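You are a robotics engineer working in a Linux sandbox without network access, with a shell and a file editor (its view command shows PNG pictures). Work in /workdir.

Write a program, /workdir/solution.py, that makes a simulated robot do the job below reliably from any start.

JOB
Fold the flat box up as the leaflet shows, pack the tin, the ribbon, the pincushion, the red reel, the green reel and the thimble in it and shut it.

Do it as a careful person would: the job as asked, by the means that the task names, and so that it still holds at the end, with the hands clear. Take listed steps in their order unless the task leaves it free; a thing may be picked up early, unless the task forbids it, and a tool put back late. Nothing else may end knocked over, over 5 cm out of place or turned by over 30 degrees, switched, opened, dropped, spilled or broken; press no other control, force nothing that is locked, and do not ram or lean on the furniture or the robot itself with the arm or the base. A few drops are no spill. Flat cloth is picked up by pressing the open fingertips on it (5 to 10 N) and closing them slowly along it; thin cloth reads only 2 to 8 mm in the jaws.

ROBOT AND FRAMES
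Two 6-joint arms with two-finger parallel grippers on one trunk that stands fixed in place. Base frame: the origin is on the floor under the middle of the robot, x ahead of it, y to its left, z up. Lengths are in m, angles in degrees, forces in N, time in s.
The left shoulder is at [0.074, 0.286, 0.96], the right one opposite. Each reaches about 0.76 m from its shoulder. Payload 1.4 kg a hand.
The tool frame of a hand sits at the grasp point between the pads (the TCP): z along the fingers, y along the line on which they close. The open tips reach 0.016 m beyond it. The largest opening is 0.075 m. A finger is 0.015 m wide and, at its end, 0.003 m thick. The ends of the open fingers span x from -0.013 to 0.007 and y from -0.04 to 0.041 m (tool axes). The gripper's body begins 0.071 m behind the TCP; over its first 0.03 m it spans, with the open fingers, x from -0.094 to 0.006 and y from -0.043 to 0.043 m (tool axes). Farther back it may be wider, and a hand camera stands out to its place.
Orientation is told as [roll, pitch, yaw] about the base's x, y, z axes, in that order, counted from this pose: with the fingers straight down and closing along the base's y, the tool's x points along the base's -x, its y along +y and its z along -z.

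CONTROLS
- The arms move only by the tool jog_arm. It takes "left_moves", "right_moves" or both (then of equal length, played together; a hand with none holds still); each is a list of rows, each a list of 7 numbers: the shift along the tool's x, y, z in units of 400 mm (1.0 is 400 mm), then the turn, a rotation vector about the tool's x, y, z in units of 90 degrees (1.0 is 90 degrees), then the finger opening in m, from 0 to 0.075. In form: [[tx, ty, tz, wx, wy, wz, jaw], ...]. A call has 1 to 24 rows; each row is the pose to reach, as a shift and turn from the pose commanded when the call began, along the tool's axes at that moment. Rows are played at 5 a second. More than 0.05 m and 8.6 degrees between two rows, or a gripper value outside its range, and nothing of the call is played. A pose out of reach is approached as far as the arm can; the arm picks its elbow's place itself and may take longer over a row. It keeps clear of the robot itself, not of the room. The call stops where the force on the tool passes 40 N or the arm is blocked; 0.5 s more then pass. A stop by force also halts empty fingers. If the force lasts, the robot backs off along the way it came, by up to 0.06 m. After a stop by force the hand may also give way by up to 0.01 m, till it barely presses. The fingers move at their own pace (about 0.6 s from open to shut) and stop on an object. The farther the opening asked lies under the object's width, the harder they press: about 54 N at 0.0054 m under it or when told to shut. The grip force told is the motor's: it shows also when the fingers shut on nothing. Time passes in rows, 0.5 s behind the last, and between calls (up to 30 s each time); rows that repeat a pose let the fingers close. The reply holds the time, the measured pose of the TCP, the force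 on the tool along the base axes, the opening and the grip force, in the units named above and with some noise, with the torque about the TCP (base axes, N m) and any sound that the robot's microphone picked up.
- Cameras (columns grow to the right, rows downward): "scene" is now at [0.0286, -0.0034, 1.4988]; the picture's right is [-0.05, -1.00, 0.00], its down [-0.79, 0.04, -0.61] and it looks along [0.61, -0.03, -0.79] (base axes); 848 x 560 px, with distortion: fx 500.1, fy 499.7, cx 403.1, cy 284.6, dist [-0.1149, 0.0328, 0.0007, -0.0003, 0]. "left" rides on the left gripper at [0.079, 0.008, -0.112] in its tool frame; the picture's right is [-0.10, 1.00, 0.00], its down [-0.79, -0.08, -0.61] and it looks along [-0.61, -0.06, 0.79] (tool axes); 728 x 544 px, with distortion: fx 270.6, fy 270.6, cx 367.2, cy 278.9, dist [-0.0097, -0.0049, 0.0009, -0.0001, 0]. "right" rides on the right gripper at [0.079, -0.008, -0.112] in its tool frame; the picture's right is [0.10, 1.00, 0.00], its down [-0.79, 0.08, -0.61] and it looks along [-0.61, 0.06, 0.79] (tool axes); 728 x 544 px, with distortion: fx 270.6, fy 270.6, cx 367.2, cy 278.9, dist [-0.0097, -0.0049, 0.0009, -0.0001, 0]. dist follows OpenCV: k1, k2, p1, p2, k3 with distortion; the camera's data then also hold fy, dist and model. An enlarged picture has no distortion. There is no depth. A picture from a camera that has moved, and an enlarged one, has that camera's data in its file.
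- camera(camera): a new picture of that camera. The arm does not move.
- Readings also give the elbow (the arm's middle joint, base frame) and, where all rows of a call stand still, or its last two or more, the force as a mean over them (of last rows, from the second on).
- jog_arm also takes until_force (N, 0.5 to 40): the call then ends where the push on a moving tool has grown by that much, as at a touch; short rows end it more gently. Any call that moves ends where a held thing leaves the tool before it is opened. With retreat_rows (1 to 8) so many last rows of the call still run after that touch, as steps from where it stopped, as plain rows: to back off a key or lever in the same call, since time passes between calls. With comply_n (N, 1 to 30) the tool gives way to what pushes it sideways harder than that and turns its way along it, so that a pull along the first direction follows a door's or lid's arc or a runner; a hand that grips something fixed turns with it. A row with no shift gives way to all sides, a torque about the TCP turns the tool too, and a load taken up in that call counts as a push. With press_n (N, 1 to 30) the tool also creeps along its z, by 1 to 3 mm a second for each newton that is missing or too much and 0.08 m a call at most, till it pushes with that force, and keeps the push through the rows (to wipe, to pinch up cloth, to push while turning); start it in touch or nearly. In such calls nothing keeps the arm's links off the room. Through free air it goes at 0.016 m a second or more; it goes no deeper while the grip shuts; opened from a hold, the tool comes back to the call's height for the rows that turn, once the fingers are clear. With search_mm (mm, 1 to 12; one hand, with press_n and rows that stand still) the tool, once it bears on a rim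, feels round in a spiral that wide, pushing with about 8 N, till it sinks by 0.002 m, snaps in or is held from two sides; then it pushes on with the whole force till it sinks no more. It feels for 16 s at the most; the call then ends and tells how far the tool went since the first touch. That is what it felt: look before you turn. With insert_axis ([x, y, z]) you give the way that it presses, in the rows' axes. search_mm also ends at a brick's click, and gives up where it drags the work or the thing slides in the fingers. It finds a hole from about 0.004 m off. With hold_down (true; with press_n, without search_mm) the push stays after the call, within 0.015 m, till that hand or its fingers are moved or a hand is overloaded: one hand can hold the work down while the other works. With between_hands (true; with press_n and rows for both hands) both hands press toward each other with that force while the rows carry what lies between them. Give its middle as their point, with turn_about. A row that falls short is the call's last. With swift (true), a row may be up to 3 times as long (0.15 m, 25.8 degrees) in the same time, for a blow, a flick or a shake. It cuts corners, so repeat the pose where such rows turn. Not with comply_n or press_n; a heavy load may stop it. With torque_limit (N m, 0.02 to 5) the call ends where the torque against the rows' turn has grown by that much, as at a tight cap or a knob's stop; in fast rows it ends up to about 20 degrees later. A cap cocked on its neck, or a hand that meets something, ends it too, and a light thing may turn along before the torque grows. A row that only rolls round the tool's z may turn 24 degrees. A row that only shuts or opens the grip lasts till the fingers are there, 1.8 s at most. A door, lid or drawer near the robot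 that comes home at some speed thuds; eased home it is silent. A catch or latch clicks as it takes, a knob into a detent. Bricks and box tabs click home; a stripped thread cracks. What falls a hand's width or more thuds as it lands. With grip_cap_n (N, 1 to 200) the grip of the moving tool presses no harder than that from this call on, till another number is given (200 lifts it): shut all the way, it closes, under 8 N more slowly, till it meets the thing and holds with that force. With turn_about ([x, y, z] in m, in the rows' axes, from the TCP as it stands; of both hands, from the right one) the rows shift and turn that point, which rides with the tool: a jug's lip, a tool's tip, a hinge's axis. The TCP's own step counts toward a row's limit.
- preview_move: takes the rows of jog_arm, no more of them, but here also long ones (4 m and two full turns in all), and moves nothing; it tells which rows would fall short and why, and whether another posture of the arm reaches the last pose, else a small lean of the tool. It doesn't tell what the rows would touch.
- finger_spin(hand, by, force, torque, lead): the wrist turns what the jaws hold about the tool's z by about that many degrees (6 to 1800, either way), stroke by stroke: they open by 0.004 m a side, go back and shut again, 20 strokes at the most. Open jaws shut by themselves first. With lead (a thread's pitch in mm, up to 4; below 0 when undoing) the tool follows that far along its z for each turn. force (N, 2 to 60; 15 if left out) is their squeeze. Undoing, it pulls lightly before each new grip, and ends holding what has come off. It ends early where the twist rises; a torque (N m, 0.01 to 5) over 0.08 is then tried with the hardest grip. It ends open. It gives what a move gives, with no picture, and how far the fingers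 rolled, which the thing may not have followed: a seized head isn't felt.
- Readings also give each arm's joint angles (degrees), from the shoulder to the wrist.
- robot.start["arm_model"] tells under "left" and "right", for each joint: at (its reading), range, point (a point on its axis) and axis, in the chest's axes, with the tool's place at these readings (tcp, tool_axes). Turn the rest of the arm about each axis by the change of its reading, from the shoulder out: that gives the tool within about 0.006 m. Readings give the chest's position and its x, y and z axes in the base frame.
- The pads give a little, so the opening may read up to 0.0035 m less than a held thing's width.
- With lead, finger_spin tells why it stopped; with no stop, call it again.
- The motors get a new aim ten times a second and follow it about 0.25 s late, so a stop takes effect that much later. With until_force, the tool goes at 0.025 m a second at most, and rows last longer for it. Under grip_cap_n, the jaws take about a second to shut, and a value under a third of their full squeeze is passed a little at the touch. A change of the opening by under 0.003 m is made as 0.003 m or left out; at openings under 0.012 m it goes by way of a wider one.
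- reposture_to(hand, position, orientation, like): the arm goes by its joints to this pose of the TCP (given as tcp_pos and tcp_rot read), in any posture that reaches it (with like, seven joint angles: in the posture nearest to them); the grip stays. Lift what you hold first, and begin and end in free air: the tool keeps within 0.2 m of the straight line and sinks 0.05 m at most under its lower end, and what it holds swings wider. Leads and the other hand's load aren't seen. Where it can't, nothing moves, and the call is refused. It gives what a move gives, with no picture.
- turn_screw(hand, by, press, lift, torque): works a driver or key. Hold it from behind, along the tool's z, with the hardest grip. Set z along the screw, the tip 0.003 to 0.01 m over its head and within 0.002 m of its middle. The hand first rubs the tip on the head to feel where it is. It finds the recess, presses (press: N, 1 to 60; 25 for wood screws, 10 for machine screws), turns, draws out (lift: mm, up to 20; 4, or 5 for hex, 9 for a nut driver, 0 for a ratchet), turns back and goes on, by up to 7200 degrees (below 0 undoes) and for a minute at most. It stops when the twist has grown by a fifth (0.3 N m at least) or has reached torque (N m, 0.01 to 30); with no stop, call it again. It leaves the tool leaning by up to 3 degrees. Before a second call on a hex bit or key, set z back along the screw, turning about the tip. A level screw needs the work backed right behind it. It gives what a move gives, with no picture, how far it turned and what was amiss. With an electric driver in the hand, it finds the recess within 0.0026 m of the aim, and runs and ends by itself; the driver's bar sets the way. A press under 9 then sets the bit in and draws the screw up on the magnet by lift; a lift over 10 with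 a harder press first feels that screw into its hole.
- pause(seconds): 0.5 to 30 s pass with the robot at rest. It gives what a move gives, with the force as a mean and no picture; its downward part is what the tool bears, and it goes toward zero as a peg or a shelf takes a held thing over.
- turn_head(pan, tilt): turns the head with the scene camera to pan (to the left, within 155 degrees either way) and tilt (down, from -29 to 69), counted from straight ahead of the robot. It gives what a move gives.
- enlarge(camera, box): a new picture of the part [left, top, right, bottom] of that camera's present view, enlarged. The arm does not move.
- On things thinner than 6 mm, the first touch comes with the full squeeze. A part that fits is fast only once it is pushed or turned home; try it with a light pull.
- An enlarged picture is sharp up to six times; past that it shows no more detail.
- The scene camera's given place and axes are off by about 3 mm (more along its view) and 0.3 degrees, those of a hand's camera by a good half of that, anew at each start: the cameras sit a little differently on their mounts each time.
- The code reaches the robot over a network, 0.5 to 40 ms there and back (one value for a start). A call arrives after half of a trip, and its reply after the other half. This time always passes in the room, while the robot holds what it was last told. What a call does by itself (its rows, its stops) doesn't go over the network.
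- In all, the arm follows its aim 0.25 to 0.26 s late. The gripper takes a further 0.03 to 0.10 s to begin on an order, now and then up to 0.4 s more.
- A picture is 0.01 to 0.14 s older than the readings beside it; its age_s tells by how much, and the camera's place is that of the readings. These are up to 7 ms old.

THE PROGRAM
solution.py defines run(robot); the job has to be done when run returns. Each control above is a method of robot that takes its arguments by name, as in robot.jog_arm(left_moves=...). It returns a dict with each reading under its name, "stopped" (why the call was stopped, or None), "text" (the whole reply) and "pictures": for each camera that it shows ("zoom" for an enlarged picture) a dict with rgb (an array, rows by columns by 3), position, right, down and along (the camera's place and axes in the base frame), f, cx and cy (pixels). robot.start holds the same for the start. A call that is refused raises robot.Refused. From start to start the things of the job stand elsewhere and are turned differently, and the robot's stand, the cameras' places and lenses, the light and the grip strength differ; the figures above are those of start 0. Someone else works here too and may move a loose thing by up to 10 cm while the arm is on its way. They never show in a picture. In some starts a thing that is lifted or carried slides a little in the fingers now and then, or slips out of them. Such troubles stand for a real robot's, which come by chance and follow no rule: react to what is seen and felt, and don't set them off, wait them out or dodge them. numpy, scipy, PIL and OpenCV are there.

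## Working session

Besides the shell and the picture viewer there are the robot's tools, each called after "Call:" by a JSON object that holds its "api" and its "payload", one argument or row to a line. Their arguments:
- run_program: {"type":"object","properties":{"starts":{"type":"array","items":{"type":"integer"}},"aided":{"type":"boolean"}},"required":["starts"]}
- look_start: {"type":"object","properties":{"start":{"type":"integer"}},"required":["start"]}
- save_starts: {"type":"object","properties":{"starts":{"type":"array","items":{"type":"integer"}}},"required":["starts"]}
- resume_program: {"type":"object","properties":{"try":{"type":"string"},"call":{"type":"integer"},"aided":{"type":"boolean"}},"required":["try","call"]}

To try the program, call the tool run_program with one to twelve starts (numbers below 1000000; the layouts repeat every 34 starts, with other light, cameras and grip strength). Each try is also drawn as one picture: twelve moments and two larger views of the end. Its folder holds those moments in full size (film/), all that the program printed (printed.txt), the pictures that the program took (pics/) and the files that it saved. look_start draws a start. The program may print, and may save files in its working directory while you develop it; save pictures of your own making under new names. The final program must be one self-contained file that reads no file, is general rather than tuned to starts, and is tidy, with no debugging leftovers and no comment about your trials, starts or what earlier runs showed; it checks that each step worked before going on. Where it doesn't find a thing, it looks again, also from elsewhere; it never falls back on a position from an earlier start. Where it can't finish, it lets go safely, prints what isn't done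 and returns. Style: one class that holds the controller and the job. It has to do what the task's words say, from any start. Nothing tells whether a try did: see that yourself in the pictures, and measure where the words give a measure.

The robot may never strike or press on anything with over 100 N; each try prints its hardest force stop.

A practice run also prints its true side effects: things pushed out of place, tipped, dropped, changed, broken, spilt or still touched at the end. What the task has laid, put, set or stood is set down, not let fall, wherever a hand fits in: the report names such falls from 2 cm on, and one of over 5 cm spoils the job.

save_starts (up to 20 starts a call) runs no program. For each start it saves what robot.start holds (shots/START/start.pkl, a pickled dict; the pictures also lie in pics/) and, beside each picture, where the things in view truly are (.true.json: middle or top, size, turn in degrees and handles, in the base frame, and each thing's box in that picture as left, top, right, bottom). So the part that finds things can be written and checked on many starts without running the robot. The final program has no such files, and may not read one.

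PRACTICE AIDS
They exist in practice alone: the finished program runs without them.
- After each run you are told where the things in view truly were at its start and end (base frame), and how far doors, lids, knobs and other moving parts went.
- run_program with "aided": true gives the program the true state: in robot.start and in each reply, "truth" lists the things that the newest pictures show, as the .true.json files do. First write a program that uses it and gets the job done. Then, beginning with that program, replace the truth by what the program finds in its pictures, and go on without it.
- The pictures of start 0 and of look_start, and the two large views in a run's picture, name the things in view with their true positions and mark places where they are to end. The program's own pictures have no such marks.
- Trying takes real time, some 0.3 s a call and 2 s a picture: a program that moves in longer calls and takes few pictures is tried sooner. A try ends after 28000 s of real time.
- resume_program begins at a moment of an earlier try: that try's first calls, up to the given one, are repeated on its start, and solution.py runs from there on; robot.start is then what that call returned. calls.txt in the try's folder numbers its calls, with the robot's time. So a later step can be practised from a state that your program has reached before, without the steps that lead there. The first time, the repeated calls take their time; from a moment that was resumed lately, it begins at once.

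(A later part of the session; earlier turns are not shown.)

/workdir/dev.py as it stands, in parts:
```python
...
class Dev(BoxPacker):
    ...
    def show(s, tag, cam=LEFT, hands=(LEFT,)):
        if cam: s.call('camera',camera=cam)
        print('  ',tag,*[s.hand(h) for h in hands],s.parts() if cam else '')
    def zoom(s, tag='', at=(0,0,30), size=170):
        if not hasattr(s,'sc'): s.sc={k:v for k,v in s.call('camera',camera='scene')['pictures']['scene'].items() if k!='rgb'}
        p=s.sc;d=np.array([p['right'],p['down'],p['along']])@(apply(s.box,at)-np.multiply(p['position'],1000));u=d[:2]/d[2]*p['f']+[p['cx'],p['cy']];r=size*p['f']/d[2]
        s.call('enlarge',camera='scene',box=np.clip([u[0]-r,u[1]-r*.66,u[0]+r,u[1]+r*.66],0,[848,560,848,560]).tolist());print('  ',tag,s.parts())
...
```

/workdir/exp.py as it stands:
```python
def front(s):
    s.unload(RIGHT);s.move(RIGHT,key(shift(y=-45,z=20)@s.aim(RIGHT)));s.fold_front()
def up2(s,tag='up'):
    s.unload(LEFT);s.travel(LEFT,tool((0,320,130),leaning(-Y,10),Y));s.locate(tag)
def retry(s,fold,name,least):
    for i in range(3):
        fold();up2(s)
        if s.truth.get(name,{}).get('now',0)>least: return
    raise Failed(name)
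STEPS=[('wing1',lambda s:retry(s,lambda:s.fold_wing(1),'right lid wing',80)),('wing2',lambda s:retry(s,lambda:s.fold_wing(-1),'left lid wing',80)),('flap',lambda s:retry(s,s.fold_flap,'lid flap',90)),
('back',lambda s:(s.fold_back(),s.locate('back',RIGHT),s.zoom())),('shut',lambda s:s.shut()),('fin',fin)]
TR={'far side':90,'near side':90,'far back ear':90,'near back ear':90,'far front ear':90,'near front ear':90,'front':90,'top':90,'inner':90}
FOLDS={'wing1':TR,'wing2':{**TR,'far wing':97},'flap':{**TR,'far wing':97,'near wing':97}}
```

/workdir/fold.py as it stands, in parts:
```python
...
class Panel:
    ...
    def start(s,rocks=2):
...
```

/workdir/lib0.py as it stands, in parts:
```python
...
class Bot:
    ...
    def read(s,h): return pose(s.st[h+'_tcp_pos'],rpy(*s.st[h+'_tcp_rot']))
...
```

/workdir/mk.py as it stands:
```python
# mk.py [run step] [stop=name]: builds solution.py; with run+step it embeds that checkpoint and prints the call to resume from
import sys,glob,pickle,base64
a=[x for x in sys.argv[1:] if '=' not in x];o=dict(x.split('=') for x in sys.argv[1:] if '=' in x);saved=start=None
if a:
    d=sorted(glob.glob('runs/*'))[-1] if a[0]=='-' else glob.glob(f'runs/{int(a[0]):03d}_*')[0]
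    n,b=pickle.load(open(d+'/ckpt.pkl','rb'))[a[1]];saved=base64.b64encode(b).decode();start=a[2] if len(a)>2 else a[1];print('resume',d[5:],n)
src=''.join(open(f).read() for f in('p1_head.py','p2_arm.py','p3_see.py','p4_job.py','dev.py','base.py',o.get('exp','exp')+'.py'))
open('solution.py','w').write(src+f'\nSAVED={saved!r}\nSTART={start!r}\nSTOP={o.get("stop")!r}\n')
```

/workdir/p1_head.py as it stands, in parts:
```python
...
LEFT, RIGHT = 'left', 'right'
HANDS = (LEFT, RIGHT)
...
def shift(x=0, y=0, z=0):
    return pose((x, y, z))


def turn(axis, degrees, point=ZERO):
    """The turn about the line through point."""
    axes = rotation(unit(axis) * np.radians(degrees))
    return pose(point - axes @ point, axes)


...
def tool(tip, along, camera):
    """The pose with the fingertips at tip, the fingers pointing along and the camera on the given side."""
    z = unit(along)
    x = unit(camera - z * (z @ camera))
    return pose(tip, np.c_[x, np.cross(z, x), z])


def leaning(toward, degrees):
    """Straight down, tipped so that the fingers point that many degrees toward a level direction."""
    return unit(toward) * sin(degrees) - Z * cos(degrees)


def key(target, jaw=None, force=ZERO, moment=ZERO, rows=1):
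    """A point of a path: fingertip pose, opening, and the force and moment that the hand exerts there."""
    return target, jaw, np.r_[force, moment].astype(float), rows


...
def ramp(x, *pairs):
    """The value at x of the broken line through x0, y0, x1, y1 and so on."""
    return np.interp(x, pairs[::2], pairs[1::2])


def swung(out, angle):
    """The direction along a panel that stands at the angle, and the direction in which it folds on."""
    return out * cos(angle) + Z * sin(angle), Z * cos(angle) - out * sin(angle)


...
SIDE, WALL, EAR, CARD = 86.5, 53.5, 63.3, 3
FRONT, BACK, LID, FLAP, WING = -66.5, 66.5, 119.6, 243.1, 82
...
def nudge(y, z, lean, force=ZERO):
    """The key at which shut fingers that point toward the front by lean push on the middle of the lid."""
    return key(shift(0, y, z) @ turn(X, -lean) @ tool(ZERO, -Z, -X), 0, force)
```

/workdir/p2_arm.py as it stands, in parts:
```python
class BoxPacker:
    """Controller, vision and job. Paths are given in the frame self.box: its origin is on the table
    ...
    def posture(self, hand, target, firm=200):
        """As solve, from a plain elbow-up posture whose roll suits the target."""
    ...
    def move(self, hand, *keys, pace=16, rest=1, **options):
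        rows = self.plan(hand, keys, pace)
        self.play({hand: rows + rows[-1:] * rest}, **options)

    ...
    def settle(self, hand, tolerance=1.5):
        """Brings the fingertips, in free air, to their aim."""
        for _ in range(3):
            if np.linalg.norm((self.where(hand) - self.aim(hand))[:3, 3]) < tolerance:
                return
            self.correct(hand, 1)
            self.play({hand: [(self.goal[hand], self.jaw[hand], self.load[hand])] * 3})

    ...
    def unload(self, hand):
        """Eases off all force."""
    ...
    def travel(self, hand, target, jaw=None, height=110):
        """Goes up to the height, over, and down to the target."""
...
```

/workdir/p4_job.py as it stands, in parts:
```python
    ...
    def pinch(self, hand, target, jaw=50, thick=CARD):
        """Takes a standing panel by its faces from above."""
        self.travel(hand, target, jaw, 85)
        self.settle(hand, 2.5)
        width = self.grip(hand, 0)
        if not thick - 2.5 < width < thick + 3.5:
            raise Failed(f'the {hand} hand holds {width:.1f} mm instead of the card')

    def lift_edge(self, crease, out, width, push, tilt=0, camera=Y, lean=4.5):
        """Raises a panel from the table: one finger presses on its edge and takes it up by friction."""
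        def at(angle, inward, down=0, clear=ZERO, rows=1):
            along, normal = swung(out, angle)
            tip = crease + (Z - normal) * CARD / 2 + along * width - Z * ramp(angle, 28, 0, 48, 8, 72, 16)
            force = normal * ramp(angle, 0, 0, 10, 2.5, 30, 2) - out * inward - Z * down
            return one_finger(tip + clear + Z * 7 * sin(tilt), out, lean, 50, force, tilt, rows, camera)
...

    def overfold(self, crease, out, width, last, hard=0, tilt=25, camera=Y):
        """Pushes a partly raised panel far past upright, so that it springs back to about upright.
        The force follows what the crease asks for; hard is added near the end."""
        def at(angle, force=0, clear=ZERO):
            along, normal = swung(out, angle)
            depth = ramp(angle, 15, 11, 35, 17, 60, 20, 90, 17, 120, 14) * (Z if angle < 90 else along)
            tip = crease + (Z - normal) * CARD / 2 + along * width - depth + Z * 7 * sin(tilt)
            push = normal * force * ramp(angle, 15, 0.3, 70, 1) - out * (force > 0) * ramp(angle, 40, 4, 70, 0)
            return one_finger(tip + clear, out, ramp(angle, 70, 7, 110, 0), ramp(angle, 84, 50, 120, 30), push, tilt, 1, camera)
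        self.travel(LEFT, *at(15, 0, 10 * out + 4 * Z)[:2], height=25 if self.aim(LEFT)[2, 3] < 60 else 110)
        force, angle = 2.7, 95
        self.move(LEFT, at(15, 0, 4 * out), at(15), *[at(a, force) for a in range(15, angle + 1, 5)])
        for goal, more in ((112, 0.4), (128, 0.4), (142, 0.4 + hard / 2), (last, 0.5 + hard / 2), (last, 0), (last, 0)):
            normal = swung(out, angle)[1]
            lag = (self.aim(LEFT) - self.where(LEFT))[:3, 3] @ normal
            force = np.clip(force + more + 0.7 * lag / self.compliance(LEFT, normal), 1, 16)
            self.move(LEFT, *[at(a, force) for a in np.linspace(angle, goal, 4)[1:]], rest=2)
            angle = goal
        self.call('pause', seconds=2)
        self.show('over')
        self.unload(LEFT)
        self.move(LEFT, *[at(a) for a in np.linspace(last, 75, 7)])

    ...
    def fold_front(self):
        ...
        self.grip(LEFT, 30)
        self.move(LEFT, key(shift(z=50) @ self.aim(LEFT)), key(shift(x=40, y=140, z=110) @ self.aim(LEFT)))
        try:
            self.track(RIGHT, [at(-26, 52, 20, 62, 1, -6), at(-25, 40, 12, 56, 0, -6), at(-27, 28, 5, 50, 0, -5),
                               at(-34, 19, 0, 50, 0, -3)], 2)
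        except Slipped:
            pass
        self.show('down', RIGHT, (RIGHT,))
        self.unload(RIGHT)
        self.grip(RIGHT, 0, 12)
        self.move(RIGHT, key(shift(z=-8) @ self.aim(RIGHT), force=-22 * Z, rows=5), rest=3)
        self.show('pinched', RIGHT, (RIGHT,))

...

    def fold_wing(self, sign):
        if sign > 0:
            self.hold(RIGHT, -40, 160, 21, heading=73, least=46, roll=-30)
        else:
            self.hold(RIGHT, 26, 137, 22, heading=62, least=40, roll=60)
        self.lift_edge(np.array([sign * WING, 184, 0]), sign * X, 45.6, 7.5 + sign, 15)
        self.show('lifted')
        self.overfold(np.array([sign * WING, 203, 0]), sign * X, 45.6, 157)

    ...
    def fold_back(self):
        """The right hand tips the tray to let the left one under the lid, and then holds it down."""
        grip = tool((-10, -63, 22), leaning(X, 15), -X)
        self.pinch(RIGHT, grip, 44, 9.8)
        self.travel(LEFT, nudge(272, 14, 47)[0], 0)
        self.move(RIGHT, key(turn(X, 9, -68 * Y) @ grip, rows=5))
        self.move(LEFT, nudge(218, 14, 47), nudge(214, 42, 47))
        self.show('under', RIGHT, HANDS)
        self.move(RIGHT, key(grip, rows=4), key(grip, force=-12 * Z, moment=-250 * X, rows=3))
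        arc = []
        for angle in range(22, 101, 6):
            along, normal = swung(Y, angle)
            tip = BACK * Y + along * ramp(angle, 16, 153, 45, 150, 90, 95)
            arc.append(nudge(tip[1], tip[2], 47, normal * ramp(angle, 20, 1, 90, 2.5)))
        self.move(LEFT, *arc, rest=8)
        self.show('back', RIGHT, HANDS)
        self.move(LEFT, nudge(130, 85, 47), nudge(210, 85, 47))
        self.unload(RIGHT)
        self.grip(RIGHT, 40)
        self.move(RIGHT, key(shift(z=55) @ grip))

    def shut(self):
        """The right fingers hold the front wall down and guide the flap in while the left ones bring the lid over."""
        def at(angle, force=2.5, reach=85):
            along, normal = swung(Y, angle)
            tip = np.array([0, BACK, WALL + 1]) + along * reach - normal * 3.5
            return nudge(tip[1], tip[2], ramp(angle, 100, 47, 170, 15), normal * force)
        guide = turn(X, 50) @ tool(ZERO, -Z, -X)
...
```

```bash
cd /workdir && cat dry.py && python3 mk.py 47 trials wing1 && python3 dry.py
```

```text
# kinematic mock: dry.py [x,y,yaw] [-v]; reports limits, hand-hand and plate clearances per step
import pickle,sys,numpy as np,base64
G={};exec(open('solution.py').read(),G);globals().update({k:G[k] for k in('pose','rotation','rotation_vector','Rotation','inverse','apply','TIP','DOWN','HANDS','shift','turn','Z')})
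ROWS=[int(a[1:]) for a in sys.argv if a[0]=='@'];np.set_printoptions(legacy='1.25')
BOX=[np.array(a.split(','),float) for a in sys.argv[1:] if ',' in a]
def links(K,h,q):
    c=K.chain[h];T=np.eye(4);P=[];A=[]
    for p,a,d in zip(c['points'],c['axes'],q-c['zero']):
        P.append(apply(T,p));A.append(T[:3,:3]@a);R=rotation(a*d);T=T@pose(p-R@p,R)
    return T@c['tip']@inverse(TIP),P,A
def spheres(K,h,q,jaw):
    T,P,A=links(K,h,q);L=[]
    for s in(-1,1):
        L+=[(-3,s*(jaw/2+2),8,6),(-8,s*(jaw/2+4),-8,10),(-8,s*(jaw/2+7),-30,13),(-32,s*(jaw/2+7),-32,13)]+[(x,s*(jaw/2+12),-58,14) for x in(-8,-30,-52,-74)]
    L+=[(x,y,-84,16) for x in(-10,-44,-78) for y in(-29,0,29)]+[(-44,0,z,31) for z in(-105,-130,-155)]+[(90,0,-122,18),(55,0,-127,8),(20,0,-127,8)]
    L=np.array(L);C2=[P[4],P[4]-A[4]*40,P[3]]+[P[3]+(P[2]-P[3])*f for f in(.2,.4,.6,.8,1)]
    return np.vstack([apply(T,L[:,:3]),C2]),np.r_[L[:,3],[32,34]+[36]*6]
import inspect
NAME={}
def ST():
    f=sys._getframe();o=[]
    while f: o.append(f.f_code.co_name);f=f.f_back
    o=o[o.index('play2')+1:];return '<'.join([x for x in o if x not in('move','<lambda>','run','<module>')][:2])
class Mock:
    class Refused(Exception):pass
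    def __init__(s,n):
        s.start=pickle.load(open(f'shots/{n}/start.pkl','rb'));s.K=G['BoxPacker'](s);s.pics=s.start['pictures']
        if G['SAVED']: d=pickle.loads(base64.b64decode(G['SAVED']));s.start=d['state'];s.K.chain=d['chain'];s.K.state=dict(s.start)
        s.st=dict(s.start);s.q={h:s.K.joints(h) for h in HANDS};s.T={h:links(s.K,h,s.q[h])[0] for h in HANDS};s.jaw={h:75 for h in HANDS};s.reset();s.card=None
    def reset(s): s.m=dict(cmd=(999,0),slip=(999,0),cplate=(999,0),hands=(999,0),plate=(999,0),low=(999,0),far=(0,0),card=(999,0))
    def sense(s,h):
        q=s.dev.goal[h];T=links(s.K,h,q)[0];s.st[h+'_tcp_pos']=(T[:3,3]/1000).tolist();s.st[h+'_tcp_rot']=Rotation.from_matrix(T[:3,:3]@DOWN).as_euler('xyz',degrees=True).tolist();s.st[h+'_joint angles']=np.insert(np.degrees(q),2,0).tolist()
    def row(s,plans):
        import copy;d=s.dev;keep={k:copy.deepcopy(getattr(d,k)) for k in('lead','goal','strain','load')};s.rows(plans);d.__dict__.update(keep)
    def rows(s,plans):
        for i in range(max(map(len,plans.values()))):
            d=s.dev;C={}
            for h,p in plans.items(): s.q[h],s.jaw[h],ld=p[min(i,len(p)-1)];d.commands(h,s.q[h],ld)
            C={h:d.goal[h]+d.strain[h]+d.lead[h] if h in d.goal else s.q[h] for h in HANDS};n=d.count;NAME[n]=ST()
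            (a,ra),(b,rb)=[spheres(s.K,h,s.q[h]+s.dev.offset[h],s.jaw[h]) for h in HANDS]
            (a0,_),(b0,_),(a1,_),(b1,_)=[spheres(s.K,h,Q[h],s.jaw[h]) for Q in(s.q,C) for h in HANDS]
            gap=lambda a,b:np.linalg.norm(a[:,None]-b,axis=2)-ra[:,None]-rb
            G3=[gap(a1,b1),gap(a1,b0),gap(a0,b1)];v=[round(g.min()) for g in G3]
            if n+1 in ROWS: print(n+1,i+1,v,[np.unravel_index(g.argmin(),g.shape) for g in G3[:2]])
            s.m['cmd']=min(s.m['cmd'],(v[0],n));s.m['slip']=min(s.m['slip'],(v[1 if 'left' in plans else 2],n))
            s.m['cplate']=min(s.m['cplate'],*[(round((np.hypot(np.maximum(c[:,0]-160,0),np.maximum(np.abs(c[:,2]-885)-10,0))-ra).min()),n) for c in(a1,b1)])
            dd=np.linalg.norm(a[:,None]-b,axis=2)-ra[:,None]-rb
            if round(dd.min())<s.m['hands'][0]: s.worst=(a,ra,b,rb,s.dev.box.copy(),np.unravel_index(dd.argmin(),dd.shape))
            s.m['hands']=min(s.m['hands'],(round((np.linalg.norm(a[:,None]-b,axis=2)-ra[:,None]-rb).min()),n))
            for h,c,r in(('l',a,ra),('r',b,rb)):
                s.m['plate']=min(s.m['plate'],(round((np.hypot(np.maximum(c[:,0]-160,0),np.maximum(np.abs(c[:,2]-885)-10,0))-r).min()),n,h))
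                s.m['low']=min(s.m['low'],(round((c[8:,2]-r[8:])[np.r_[4:8,8:len(r)-8]].min()-740),n,h))
            if s.card is not None:
                for h,c,r in(('l',a,ra),('r',b,rb)):
                    k=np.r_[2:8,10:len(r)] if h==G.get('WATCH',{}).get(s.name,'r') else np.r_[16:len(r)]
                    s.m['card']=min(s.m['card'],(round((np.linalg.norm(c[k,None]-apply(s.dev.box,s.card),axis=2)-r[k,None]).min()),n,h))
            s.m['far']=max(s.m['far'],(round((a[:,0]+ra)[a[:,2]<950].max(initial=0)),n))
    def jog_arm(s,**k):
        for h in HANDS:
            if h+'_moves' in k: s.sense(h);s.st[h+'_grip_width']=s.dev.jaw[h]/1000 or Width()
        return dict(s.st,text='',stopped=None)
    def camera(s,camera): return dict(s.st,text='',pictures={camera:s.pics[camera]},truth=[dict(name=n,now=100) for n in('right lid wing','left lid wing','lid flap')])
    def enlarge(s,camera,box): return dict(s.st,text='',pictures={'zoom':s.pics[camera]})
    def __getattr__(s,n): return lambda **k:dict(s.st,text='')
class Width(float):
    def __new__(c,v=.003): return float.__new__(c,v)
    def __mul__(s,o): return Width(float(s)*o)
    def __lt__(s,o): return True
    def __gt__(s,o): return True
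import cv2
exec(open('model0.py').read().split('def project')[0]);PICS=[]
def draw(name,a,ra,b,rb,B,ij):
    im=np.full((520,330,3),255,np.uint8);k=.6;c=B[:3,3]
    top=lambda p:(int(165-(p[1]-c[1])*k),int(150-(p[0]-c[0])*k));side=lambda p:(int(165-(p[1]-c[1])*k),int(515-(p[2]-740)*k))
    cv2.polylines(im,[np.array([top(p) for p in apply(B,np.c_[OUT*1000,0*OUT[:,0]])])],True,(0,150,0));cv2.line(im,top([160,900]),top([160,-900]),(0,0,0))
    for f in(top,side):
        for P,R,col,i in((a,ra,(200,0,0),ij[0]),(b,rb,(0,0,200),ij[1])):
            for j,(p,r) in enumerate(zip(P,R)): cv2.circle(im,f(p),int(r*k),col,2 if j==i else 1)
    cv2.putText(im,name,(3,15),0,.6,(0,0,0));return im
M=Mock(19);D=G['Dev'];play,mark,init=D.play,D.mark,D.__init__
def init2(s,r): init(s,r);M.dev=s
def play2(s,plans,**k): M.row(plans);play(s,plans,**k)
def mark2(s,name):
    if M.m['hands'][0]<999: print('  %-8s'%M.name,*['%s %s'%(k,'/'.join(map(str,v))+(':'+NAME[v[1]] if v[0]<dict(cmd=25,cplate=30,hands=20,card=8,low=12).get(k,-999) else '')) for k,v in M.m.items() if v[0]<999 and k!='plate'],'!!' if M.m['hands'][0]<15 or M.m['cmd'][0]<22 or M.m['cplate'][0]<30 else '')
    if M.m['hands'][0]<60: PICS.append(draw(M.name,*M.worst))
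    M.reset();M.name=name
    if name in G.get('FOLDS',{}):
        F=G['folded'](G['FOLDS'][name]);C=[]
        for n,(_,_,_,o) in G['PANELS'].items():
            o=np.c_[o,np.full(len(o),1.5)];e=np.vstack([np.linspace(a,b,int(np.linalg.norm(a-b)/8)+2) for a,b in zip(o,np.roll(o,1,0))]);C.append(apply(F[n],e))
        C=np.vstack(C);M.card=C[C[:,2]>8]
    if BOX and name not in('begin',):
        b=BOX[min(len(BOX)-1,getattr(s,'phase',0))];s.box=shift(*b[:2],740)@turn(Z,b[2])
D.play,D.mark,D.__init__=play2,mark2,init2
G['print']=print if '-v' in sys.argv else lambda *a,**k:print(*a,'in',M.name,M.dev.count) if a[0]=='FAILED' else None
G['pickle']=type('P',(),dict(dump=staticmethod(lambda *a:None),loads=staticmethod(pickle.loads),dumps=staticmethod(lambda *a:b'')));G['open']=lambda *a:None
G['run'](M)
if PICS: cv2.imwrite('tmp/m1.png',np.hstack(PICS[:6]))
resume 047_start19 359
  wing1    cmd 55/371 slip 26/371 cplate 46/363 hands 39/395 low 26/363/r far 622/385 card 20/363/r 
  wing2    cmd 37/427 slip -15/427 cplate 58/411 hands 31/429 low 26/411/r far 469/463 card 6/419/r:hold<fold_wing 
  flap     cmd 57/507 slip -8/507 cplate 42/481 hands 23/507 low 26/475/r far 539/517 card 6/467/r:unload<travel 
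  back     cmd 17/542:fold_back slip 38/542 cplate 58/523 hands 64/542 low 26/523/r far 530/547 card -3/529/r:grip<pinch !!
  shut     cmd 3/578:unload<shut slip 3/578 cplate 108/559 hands 34/574 low 80/563/r far 525/565 card 22/563/r !!
  fin      cmd 57/590 slip 57/590 cplate 96/590 hands 83/590 low 105/590/r far 479/592 card 76/590/r 
```

View /workdir/start0/pics/000_scene.png

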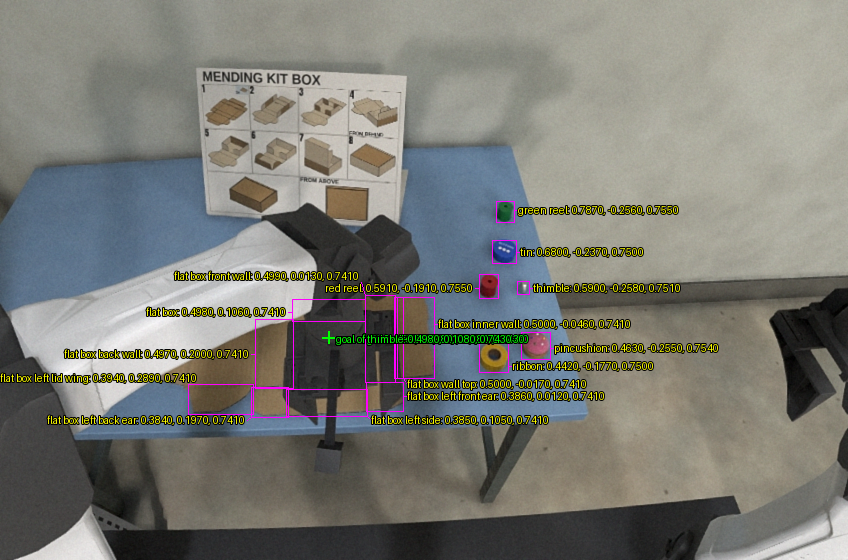

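```bash
cd /workdir && python3 - <<'E'
s=open('p4_job.py').read()
s=s.replace("""        for angle in range(22, 101, 6):
            along, normal = swung(Y, angle)
            tip = BACK * Y + along * ramp(angle, 16, 153, 45, 150, 90, 95)
            arc.append(nudge(tip[1], tip[2], 47, normal * ramp(angle, 20, 1, 90, 2.5)))
""","""        for angle in range(22, 93, 5):
            along, normal = swung(Y, angle)
            tip = BACK * Y + along * ramp(angle, 16, 153, 45, 150, 72, 100, 90, 46) - normal * 4
            arc.append(nudge(tip[1], tip[2], 47, normal * ramp(angle, 20, 1, 72, 2.5, 90, 6)))
""")
s=s.replace("self.move(LEFT, nudge(130, 85, 47), nudge(210, 85, 47))","self.move(LEFT, nudge(100, 60, 47), nudge(140, 80, 47), nudge(215, 80, 47))")
s=s.replace("def at(angle, force=2.5, reach=85):","def at(angle, force=2.5, reach=72):").replace("ramp(angle, 100, 47, 170, 15), normal * force)","ramp(angle, 100, 47, 170, 26), normal * force)")
open('p4_job.py','w').write(s)
E
python3 mk.py 47 trials wing1 && python3 dry.py
```

```text
resume 047_start19 359
  wing1    cmd 55/371 slip 26/371 cplate 46/363 hands 39/395 low 26/363/r far 622/385 card 20/363/r 
  wing2    cmd 37/427 slip -15/427 cplate 58/411 hands 31/429 low 26/411/r far 469/463 card 6/419/r:hold<fold_wing 
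  flap     cmd 57/507 slip -8/507 cplate 42/481 hands 23/507 low 26/475/r far 539/517 card 6/467/r:unload<travel 
  back     cmd 55/542 slip 64/525 cplate 58/523 hands 80/525 low 26/523/r far 530/547 card -3/529/r:grip<pinch 
  shut     cmd 19/578:unload<shut slip 17/578 cplate 108/559 hands 45/574 low 80/563/r far 525/565 card 22/563/r !!
  fin      cmd 70/590 slip 71/590 cplate 96/590 hands 96/590 low 105/590/r far 503/592 card 76/590/r 
```

```bash
cd /workdir && python3 - <<'E'
s=open('p4_job.py').read()
s=s.replace("""        self.unload(RIGHT)
        self.move(RIGHT, key(shift(y=-50, z=25) @ guide))
""","""        self.move(RIGHT, key(shift(y=-14, z=6) @ guide, rows=4), key(shift(y=-60, z=30) @ guide))
""")
open('p4_job.py','w').write(s)
E
python3 mk.py 47 trials wing1 && python3 dry.py | tail -3
```

```text
resume 047_start19 359
  back     cmd 55/542 slip 64/525 cplate 58/523 hands 80/525 low 26/523/r far 530/547 card -3/529/r:grip<pinch 
  shut     cmd 41/578 slip 22/574 cplate 108/559 hands 45/574 low 80/563/r far 525/565 card 22/563/r 
  fin      cmd 82/588 slip 82/588 cplate 96/588 hands 106/588 low 110/588/r far 503/590 card 87/588/r 
```

Call:
{"api": "resume_program", "payload": {
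  "try": "047_start19",
  "call": 359,
  "aided": true
}}

```text
start 19: the program ran to its end; ended at 618 s after 242 calls; force stops 0; side effects: kit box lid is still touched; picture: runs/049_start19/film.png
truly, at the start (base frame, m): flat box middle [0.356, 0.097, 0.741], turned -3.0 degrees; tin middle [0.455, -0.147, 0.75], turned -59.0 degrees; flat box inside top [0.356, 0.099, 0.743], turned -3.0 degrees; ribbon middle [0.536, -0.123, 0.75], turned -149.0 degrees; pincushion middle [0.611, -0.041, 0.754], turned -13.0 degrees; red reel middle [0.578, -0.215, 0.755], turned -128.0 degrees; green reel middle [0.695, -0.074, 0.755], turned -25.0 degrees; thimble middle [0.322, -0.168, 0.751], turned -140.0 degrees; flat box left side middle [0.243, 0.103, 0.741], turned to -0.0 degrees (shut 90.0, open 0.0); flat box back wall middle [0.361, 0.19, 0.741], turned to -0.0 degrees (shut 90.0, open 0.0); flat box left back ear middle [0.249, 0.196, 0.741], turned to 0.0 degrees (shut 90.0, open 0.0); flat box front wall middle [0.351, 0.004, 0.741], turned to -0.0 degrees (shut 90.0, open 0.0); flat box left front ear middle [0.238, 0.011, 0.741], turned to -0.0 degrees (shut 90.0, open 0.0); flat box wall top middle [0.349, -0.026, 0.741], turned to -0.0 degrees (shut 90.0, open 0.0); flat box right side middle [0.469, 0.091, 0.741], turned to -0.0 degrees (shut 90.0, open 0.0); flat box inner wall middle [0.347, -0.055, 0.741], turned to -0.0 degrees (shut 90.0, open 0.0)
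truly, at the end (base frame, m): flat box middle [0.417, 0.118, 0.742], turned -4.0 degrees; flat box inside top [0.417, 0.119, 0.743], turned -4.0 degrees; ribbon middle [0.536, -0.123, 0.75], turned -149.0 degrees; pincushion middle [0.611, -0.041, 0.754], turned -13.0 degrees; red reel middle [0.578, -0.215, 0.755], turned -128.0 degrees; green reel middle [0.695, -0.074, 0.755], turned -25.0 degrees; flat box back wall middle [0.422, 0.211, 0.741], turned to -0.0 degrees (shut 90.0, open 0.0); flat box lid middle [0.428, 0.299, 0.741], turned to 0.0 degrees (shut 90.0, open 0.0); flat box right lid wing middle [0.507, 0.297, 0.761], turned to 98.5 degrees (shut 90.0, open 0.0); flat box right back ear middle [0.478, 0.177, 0.769], turned to 90.0 degrees (shut 90.0, open 0.0); flat box left back ear middle [0.364, 0.184, 0.767], turned to 89.7 degrees (shut 90.0, open 0.0); flat box left lid wing middle [0.327, 0.308, 0.747], turned to 15.1 degrees (shut 90.0, open 0.0); flat box lid flap middle [0.433, 0.382, 0.742], turned to 0.1 degrees (shut 90.0, open 0.0); flat box right side middle [0.504, 0.112, 0.768], turned to 88.7 degrees (shut 90.0, open 0.0); flat box left side middle [0.331, 0.123, 0.768], turned to 91.3 degrees (shut 90.0, open 0.0); flat box inner wall middle [0.413, 0.058, 0.769], turned to 98.7 degrees (shut 90.0, open 0.0)
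truly, parts that move: flat box left side turns from 90 (shut) to 0 (open) degrees: -0 at the start, -0 to 91.4 on the way, 91.3 at the end; flat box back wall turns from 90 (shut) to 0 (open) degrees: -0 at the start, -0.3 to -0 on the way, -0 at the end; flat box left back ear turns from 90 (shut) to 0 (open) degrees: 0 at the start, 0 to 89.7 on the way, 89.7 at the end; flat box front wall turns from 90 (shut) to 0 (open) degrees: -0 at the start, -0 to 89.5 on the way, 89.5 at the end; flat box left front ear turns from 90 (shut) to 0 (open) degrees: -0 at the start, -0 to 89.6 on the way, 89.6 at the end; flat box wall top turns from 90 (shut) to 0 (open) degrees: -0 at the start, -0 to 80.4 on the way, 80.4 at the end; flat box right side turns from 90 (shut) to 0 (open) degrees: -0 at the start, -0 to 88.7 on the way, 88.7 at the end; flat box inner wall turns from 90 (shut) to 0 (open) degrees: -0 at the start, -0 to 98.7 on the way, 98.7 at the end
# wing1 359 t392
   lift l(30,183,33.1) e(-47,-1,1) w50.2 f(6,0,-1) rlw=5 lbe=90 rbe=90 ls=91 box(0,0,2 y0 t0)
   lifted l(84,183,46.7) e(-13,-1,11) w50.2 f(-7,-1,0) rlw=5 lbe=90 rbe=90 ls=91 box(0,0,2 y0 t0)
   over l(36,202,13.1) e(-2,-1,-5) w28.8 f(3,0,-2) rlw=167 lbe=90 rbe=90 ls=91 box(0,0,2 y0 t0)
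   up lbe=90 rlw=98 rbe=90 ls=91 box(0,0,2 y0 t0)
# wing2 416 t447
   lift l(-31,184,51.0) e(46,-0,19) w50.9 f(-4,1,0) rlw=98 rbe=90 lbe=90 rs=89 box(0,0,2 y0 t0)
   lifted l(-78,182,47.3) e(20,-2,12) w50.9 f(3,-0,-3) rlw=98 rbe=90 lbe=90 rs=89 box(0,0,2 y0 t0)
   over l(-36,205,15.1) e(3,2,-3) w28.8 f(-3,-1,1) rlw=98 rbe=90 lbe=90 rs=89 box(0,0,2 y-1 t0)
   up rlw=98 rbe=90 lbe=90 rs=89 box(0,0,2 y-1 t0)
   lift l(-32,184,50.5) e(45,0,18) w50.9 f(-4,1,-0) rlw=98 rbe=90 lbe=90 rs=89 box(-1,-1,2 y0 t0)
   lifted l(-79,183,46.9) e(18,-1,11) w50.9 f(4,-1,-2) rlw=98 rbe=90 lbe=90 rs=89 box(-1,-1,2 y0 t0)
   over l(-35,205,15.5) e(3,2,-3) w30.1 f(-3,-1,-0) rlw=98 rbe=90 lbe=90 rs=89 box(-1,-1,2 y0 t0)
   up rlw=98 rbe=90 lbe=90 rs=89 box(-1,-1,2 y0 t0)
   lift l(-29,187,49.7) e(48,3,17) w50.6 f(-5,-0,1) rlw=98 rbe=90 llw=3 lbe=90 rs=89 box(0,0,2 y0 t0)
   lifted l(-76,185,46.2) e(22,1,11) w50.6 f(4,0,-2) llw=3 rlw=98 rbe=90 lbe=90 rs=89 box(0,0,2 y0 t0)
   over l(-38,207,14.2) e(1,4,-4) w31.4 f(-4,0,2) llw=15 rlw=98 rbe=90 lbe=90 rs=89 box(0,-2,2 y-3 t0)
   up rlw=98 rbe=90 lbe=90 llw=15 rs=89 box(0,-2,2 y-3 t0)
FAILED left lid wing
598 j l(-73,202,30.0) e(-3,-1,-2) w50.6 f(4,1,-0) q[ -13  19 131  30  64 -109]
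600 j l(-1,318,127.9) e(-1,-2,-2) w50.6 f(-5,-3,-1) q[ -19  29  90  66  80 -115]
```

```bash
cd /workdir
python3 - <<'E'
s=open('p4_job.py').read()
s=s.replace('''    def overfold(self''','''    def tip_up(self, hand, grip, sign, degrees):
        """Tips what the hand has pinched over one side of the base and back, then lets go."""
        arc = [key(turn(Y, sign * angle, sign * SIDE * X) @ grip) for angle in np.linspace(0, degrees, 10)]
        self.move(hand, *arc, rest=12)
        self.show('tipped', RIGHT, HANDS)
        self.zoom()
        self.move(hand, *arc[::-1], rest=2)
        self.grip(hand, 30)
        self.move(hand, key(grip @ shift(z=-55)))

    def overfold(self''')
s=s.replace('''    def fold_wing(self, sign):
''','''    def start_wing(self, sign):
        """Creases a wing against the table."""
        grip = tool((-25, -63, 28), leaning(X, 45), -X) if sign > 0 else tool((35, -63, 26), leaning(X, 3), -X)
        spot = tool((sign * 108, 195, CARD), -Z, Y)
        self.travel(LEFT, shift(z=12) @ spot, 0)
        self.settle(LEFT, 3)
        self.pinch(RIGHT, grip, 40, 9.8)
        self.move(LEFT, key(spot, rows=3), key(spot, force=-14 * Z, rows=4))
        self.tip_up(RIGHT, grip, sign, 45)

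    def fold_wing(self, sign):
''')
s=s.replace('''        self.lift_edge(np.array([sign * WING, 184, 0]), sign * X, 45.6, 7.5 + sign, 15)
        self.show('lifted')
''','')
open('p4_job.py','w').write(s)
s=open('exp.py').read()
s=s.replace("""STEPS=[('wing1',lambda s:retry(s,lambda:s.fold_wing(1),'right lid wing',80)),('wing2',lambda s:retry(s,lambda:s.fold_wing(-1),'left lid wing',80)),""","""STEPS=[('tip1',lambda s:s.start_wing(1)),('tip2',lambda s:(s.start_wing(-1),up2(s))),('wing1',lambda s:(s.fold_wing(1),up2(s))),('wing2',lambda s:(s.fold_wing(-1),up2(s))),""")
s=s.replace("FOLDS={","FOLDS={'tip1':TR,")
open('exp.py','w').write(s)
E
python3 mk.py 47 trials tip1 && python3 dry.py
```

```text
resume 047_start19 359
FAILED the right hand cannot reach [437.  58. 833.] in tip1 371
```

```bash
cd /workdir && cat k1.py | head -20; cat > tmp/t4.py <<'E'
import pickle,numpy as np
exec(open('p1_head.py').read()+open('p2_arm.py').read())
class R: start=pickle.load(open('shots/19/start.pkl','rb'))
K=BoxPacker(R)
for xc,yc in((418,121),(400,105),(390,80),(380,60)):
    K.box=shift(xc,yc,740);print(xc,yc)
    for x in(-55,-25):
        o=[]
        for fin in(-10,-5,0,5,10,15,20):
            g=tool((x,-63,28),leaning(X,42+fin),-X);t=turn(Y,42,SIDE*X)@g
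            o.append('%d:%.0f/%.0f'%(fin,K.posture(RIGHT,K.box@g)[1],K.posture(RIGHT,K.box@t)[1]))
        print('  ',x,*o)
E
python3 tmp/t4.py
```

```text
import pickle,numpy as np,itertools
np.set_printoptions(legacy='1.25',precision=1,suppress=True,linewidth=200)
exec(''.join(open(f).read() for f in('p1_head.py','p2_arm.py','p3_see.py','p4_job.py')))
class Rb: start=pickle.load(open('shots/19/start.pkl','rb'))
K=BoxPacker(Rb);_s=open('dry.py').read();exec(_s[_s.index('def links'):_s.index('class Mock')])
def both(h,k):
    T,jaw,ld,_=k;q,miss=K.posture(h,K.box@T);ld=(ld.reshape(2,3)@K.box[:3,:3].T).ravel()
    c=q+K.forward(h,q)[1].T@ld/STIFFNESS;(a,r),(b,_)=spheres(K,h,q,jaw),spheres(K,h,c,jaw);return a,b,r,miss
def gap(a,b,r): return (np.linalg.norm(a[:,None]-b,axis=2)-r[:,None]-r).min()
def card(ang,zmin=8):
    F=folded(ang);C=[]
    for n,(_,_,_,o) in PANELS.items():
        o=np.c_[o,np.full(len(o),1.5)];C.append(apply(F[n],np.vstack([np.linspace(a,b,int(np.linalg.norm(a-b)/8)+2) for a,b in zip(o,np.roll(o,1,0))])))
    C=np.vstack(C);return apply(K.box,C[C[:,2]>zmin])
def off(a,r,C): return (np.linalg.norm(a[:,None]-C,axis=2)-r[:,None]).min()
def plate(c,r): return (np.hypot(np.maximum(c[:,0]-160,0),np.maximum(np.abs(c[:,2]-885)-10,0))-r).min()
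def holdkey(x,y,lean,roll,heading,F):
    t=X*cos(heading)+Y*sin(heading);ax=(tool(ZERO,leaning(t,lean),-t)@turn(Z,roll))[:3,:3];return key(pose((x,y,CARD+bulge(ax,Z)),ax),0,F)
418 121
   -55 -10:0/20 -5:0/14 0:0/8 5:0/2 10:0/0 15:0/0 20:0/0
   -25 -10:0/24 -5:0/18 0:0/18 5:0/15 10:0/0 15:0/0 20:0/0
400 105
   -55 -10:0/12 -5:0/6 0:0/0 5:0/0 10:0/0 15:0/0 20:0/0
   -25 -10:0/16 -5:0/9 0:0/3 5:0/0 10:0/0 15:0/0 20:0/0
390 80
   -55 -10:0/5 -5:0/0 0:0/0 5:0/0 10:0/0 15:0/0 20:0/0
   -25 -10:0/9 -5:0/2 0:0/0 5:0/0 10:0/0 15:0/0 20:0/0
380 60
   -55 -10:0/0 -5:0/0 0:0/0 5:0/0 10:0/0 15:0/0 20:0/0
   -25 -10:0/2 -5:0/0 0:0/0 5:0/0 10:0/0 15:0/0 20:0/0
```

```bash
cd /workdir && python3 - <<'E'
s=open('p4_job.py').read()
s=s.replace("tool((-25, -63, 28), leaning(X, 45), -X) if sign > 0","tool((-35, -63, 33), leaning(X, 50), -X) if sign > 0")
s=s.replace("self.tip_up(RIGHT, grip, sign, 45)","self.tip_up(RIGHT, grip, sign, 42 - 2 * sign)")
open('p4_job.py','w').write(s)
E
python3 mk.py 47 trials tip1 && python3 dry.py
```

```text
resume 047_start19 359
  tip1     cmd 77/371 slip 77/371 cplate 20/382:tip_up<start_wing hands 95/371 low 30/365/r far 597/382 card -3/367/r:grip<pinch !!
FAILED the right hand cannot reach [453.  58. 766.] in tip2 390
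```

```bash
cd /workdir && grep -n "tip_up\|leaning(X, 3)" p4_job.py && python3 - <<'E'
s=open('p4_job.py').read()
s=s.replace("tool((35, -63, 26), leaning(X, 3), -X)","tool((15, -63, 26), leaning(X, 15), -X)")
s=s.replace("self.move(hand, key(grip @ shift(z=-55)))","self.move(hand, key(shift(z=50) @ grip))")
open('p4_job.py','w').write(s)
E
python3 mk.py 47 trials tip1 && python3 dry.py
```

```text
42:    def tip_up(self, hand, grip, sign, degrees):
143:        grip = tool((-35, -63, 33), leaning(X, 50), -X) if sign > 0 else tool((35, -63, 26), leaning(X, 3), -X)
149:        self.tip_up(RIGHT, grip, sign, 42 - 2 * sign)
resume 047_start19 359
  tip1     cmd 77/371 slip 77/371 cplate 40/363 hands 95/371 low 30/365/r far 597/382 card -3/367/r:grip<pinch 
  tip2     cmd 65/390 slip 64/390 cplate 41/390 hands 81/390 low 60/384/l far 597/386 card 1/394/r:grip<pinch 
  wing1    cmd 70/434 slip 32/434 cplate 46/420 hands 39/434 low 26/420/r far 622/424 card 20/420/r 
  wing2    cmd 65/452 slip 18/480 cplate 56/450 hands 42/472 low 26/450/r far 469/484 card 6/458/r:hold<fold_wing 
  flap     cmd 57/528 slip -8/528 cplate 42/502 hands 23/528 low 26/496/r far 539/538 card 6/488/r:unload<travel 
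  back     cmd 55/563 slip 64/546 cplate 58/544 hands 80/546 low 26/544/r far 530/568 card -3/550/r:grip<pinch 
  shut     cmd 41/598 slip 22/594 cplate 108/579 hands 45/594 low 80/583/r far 525/585 card 22/583/r 
  fin      cmd 82/608 slip 82/608 cplate 96/608 hands 106/608 low 110/608/r far 503/610 card 87/608/r 
```

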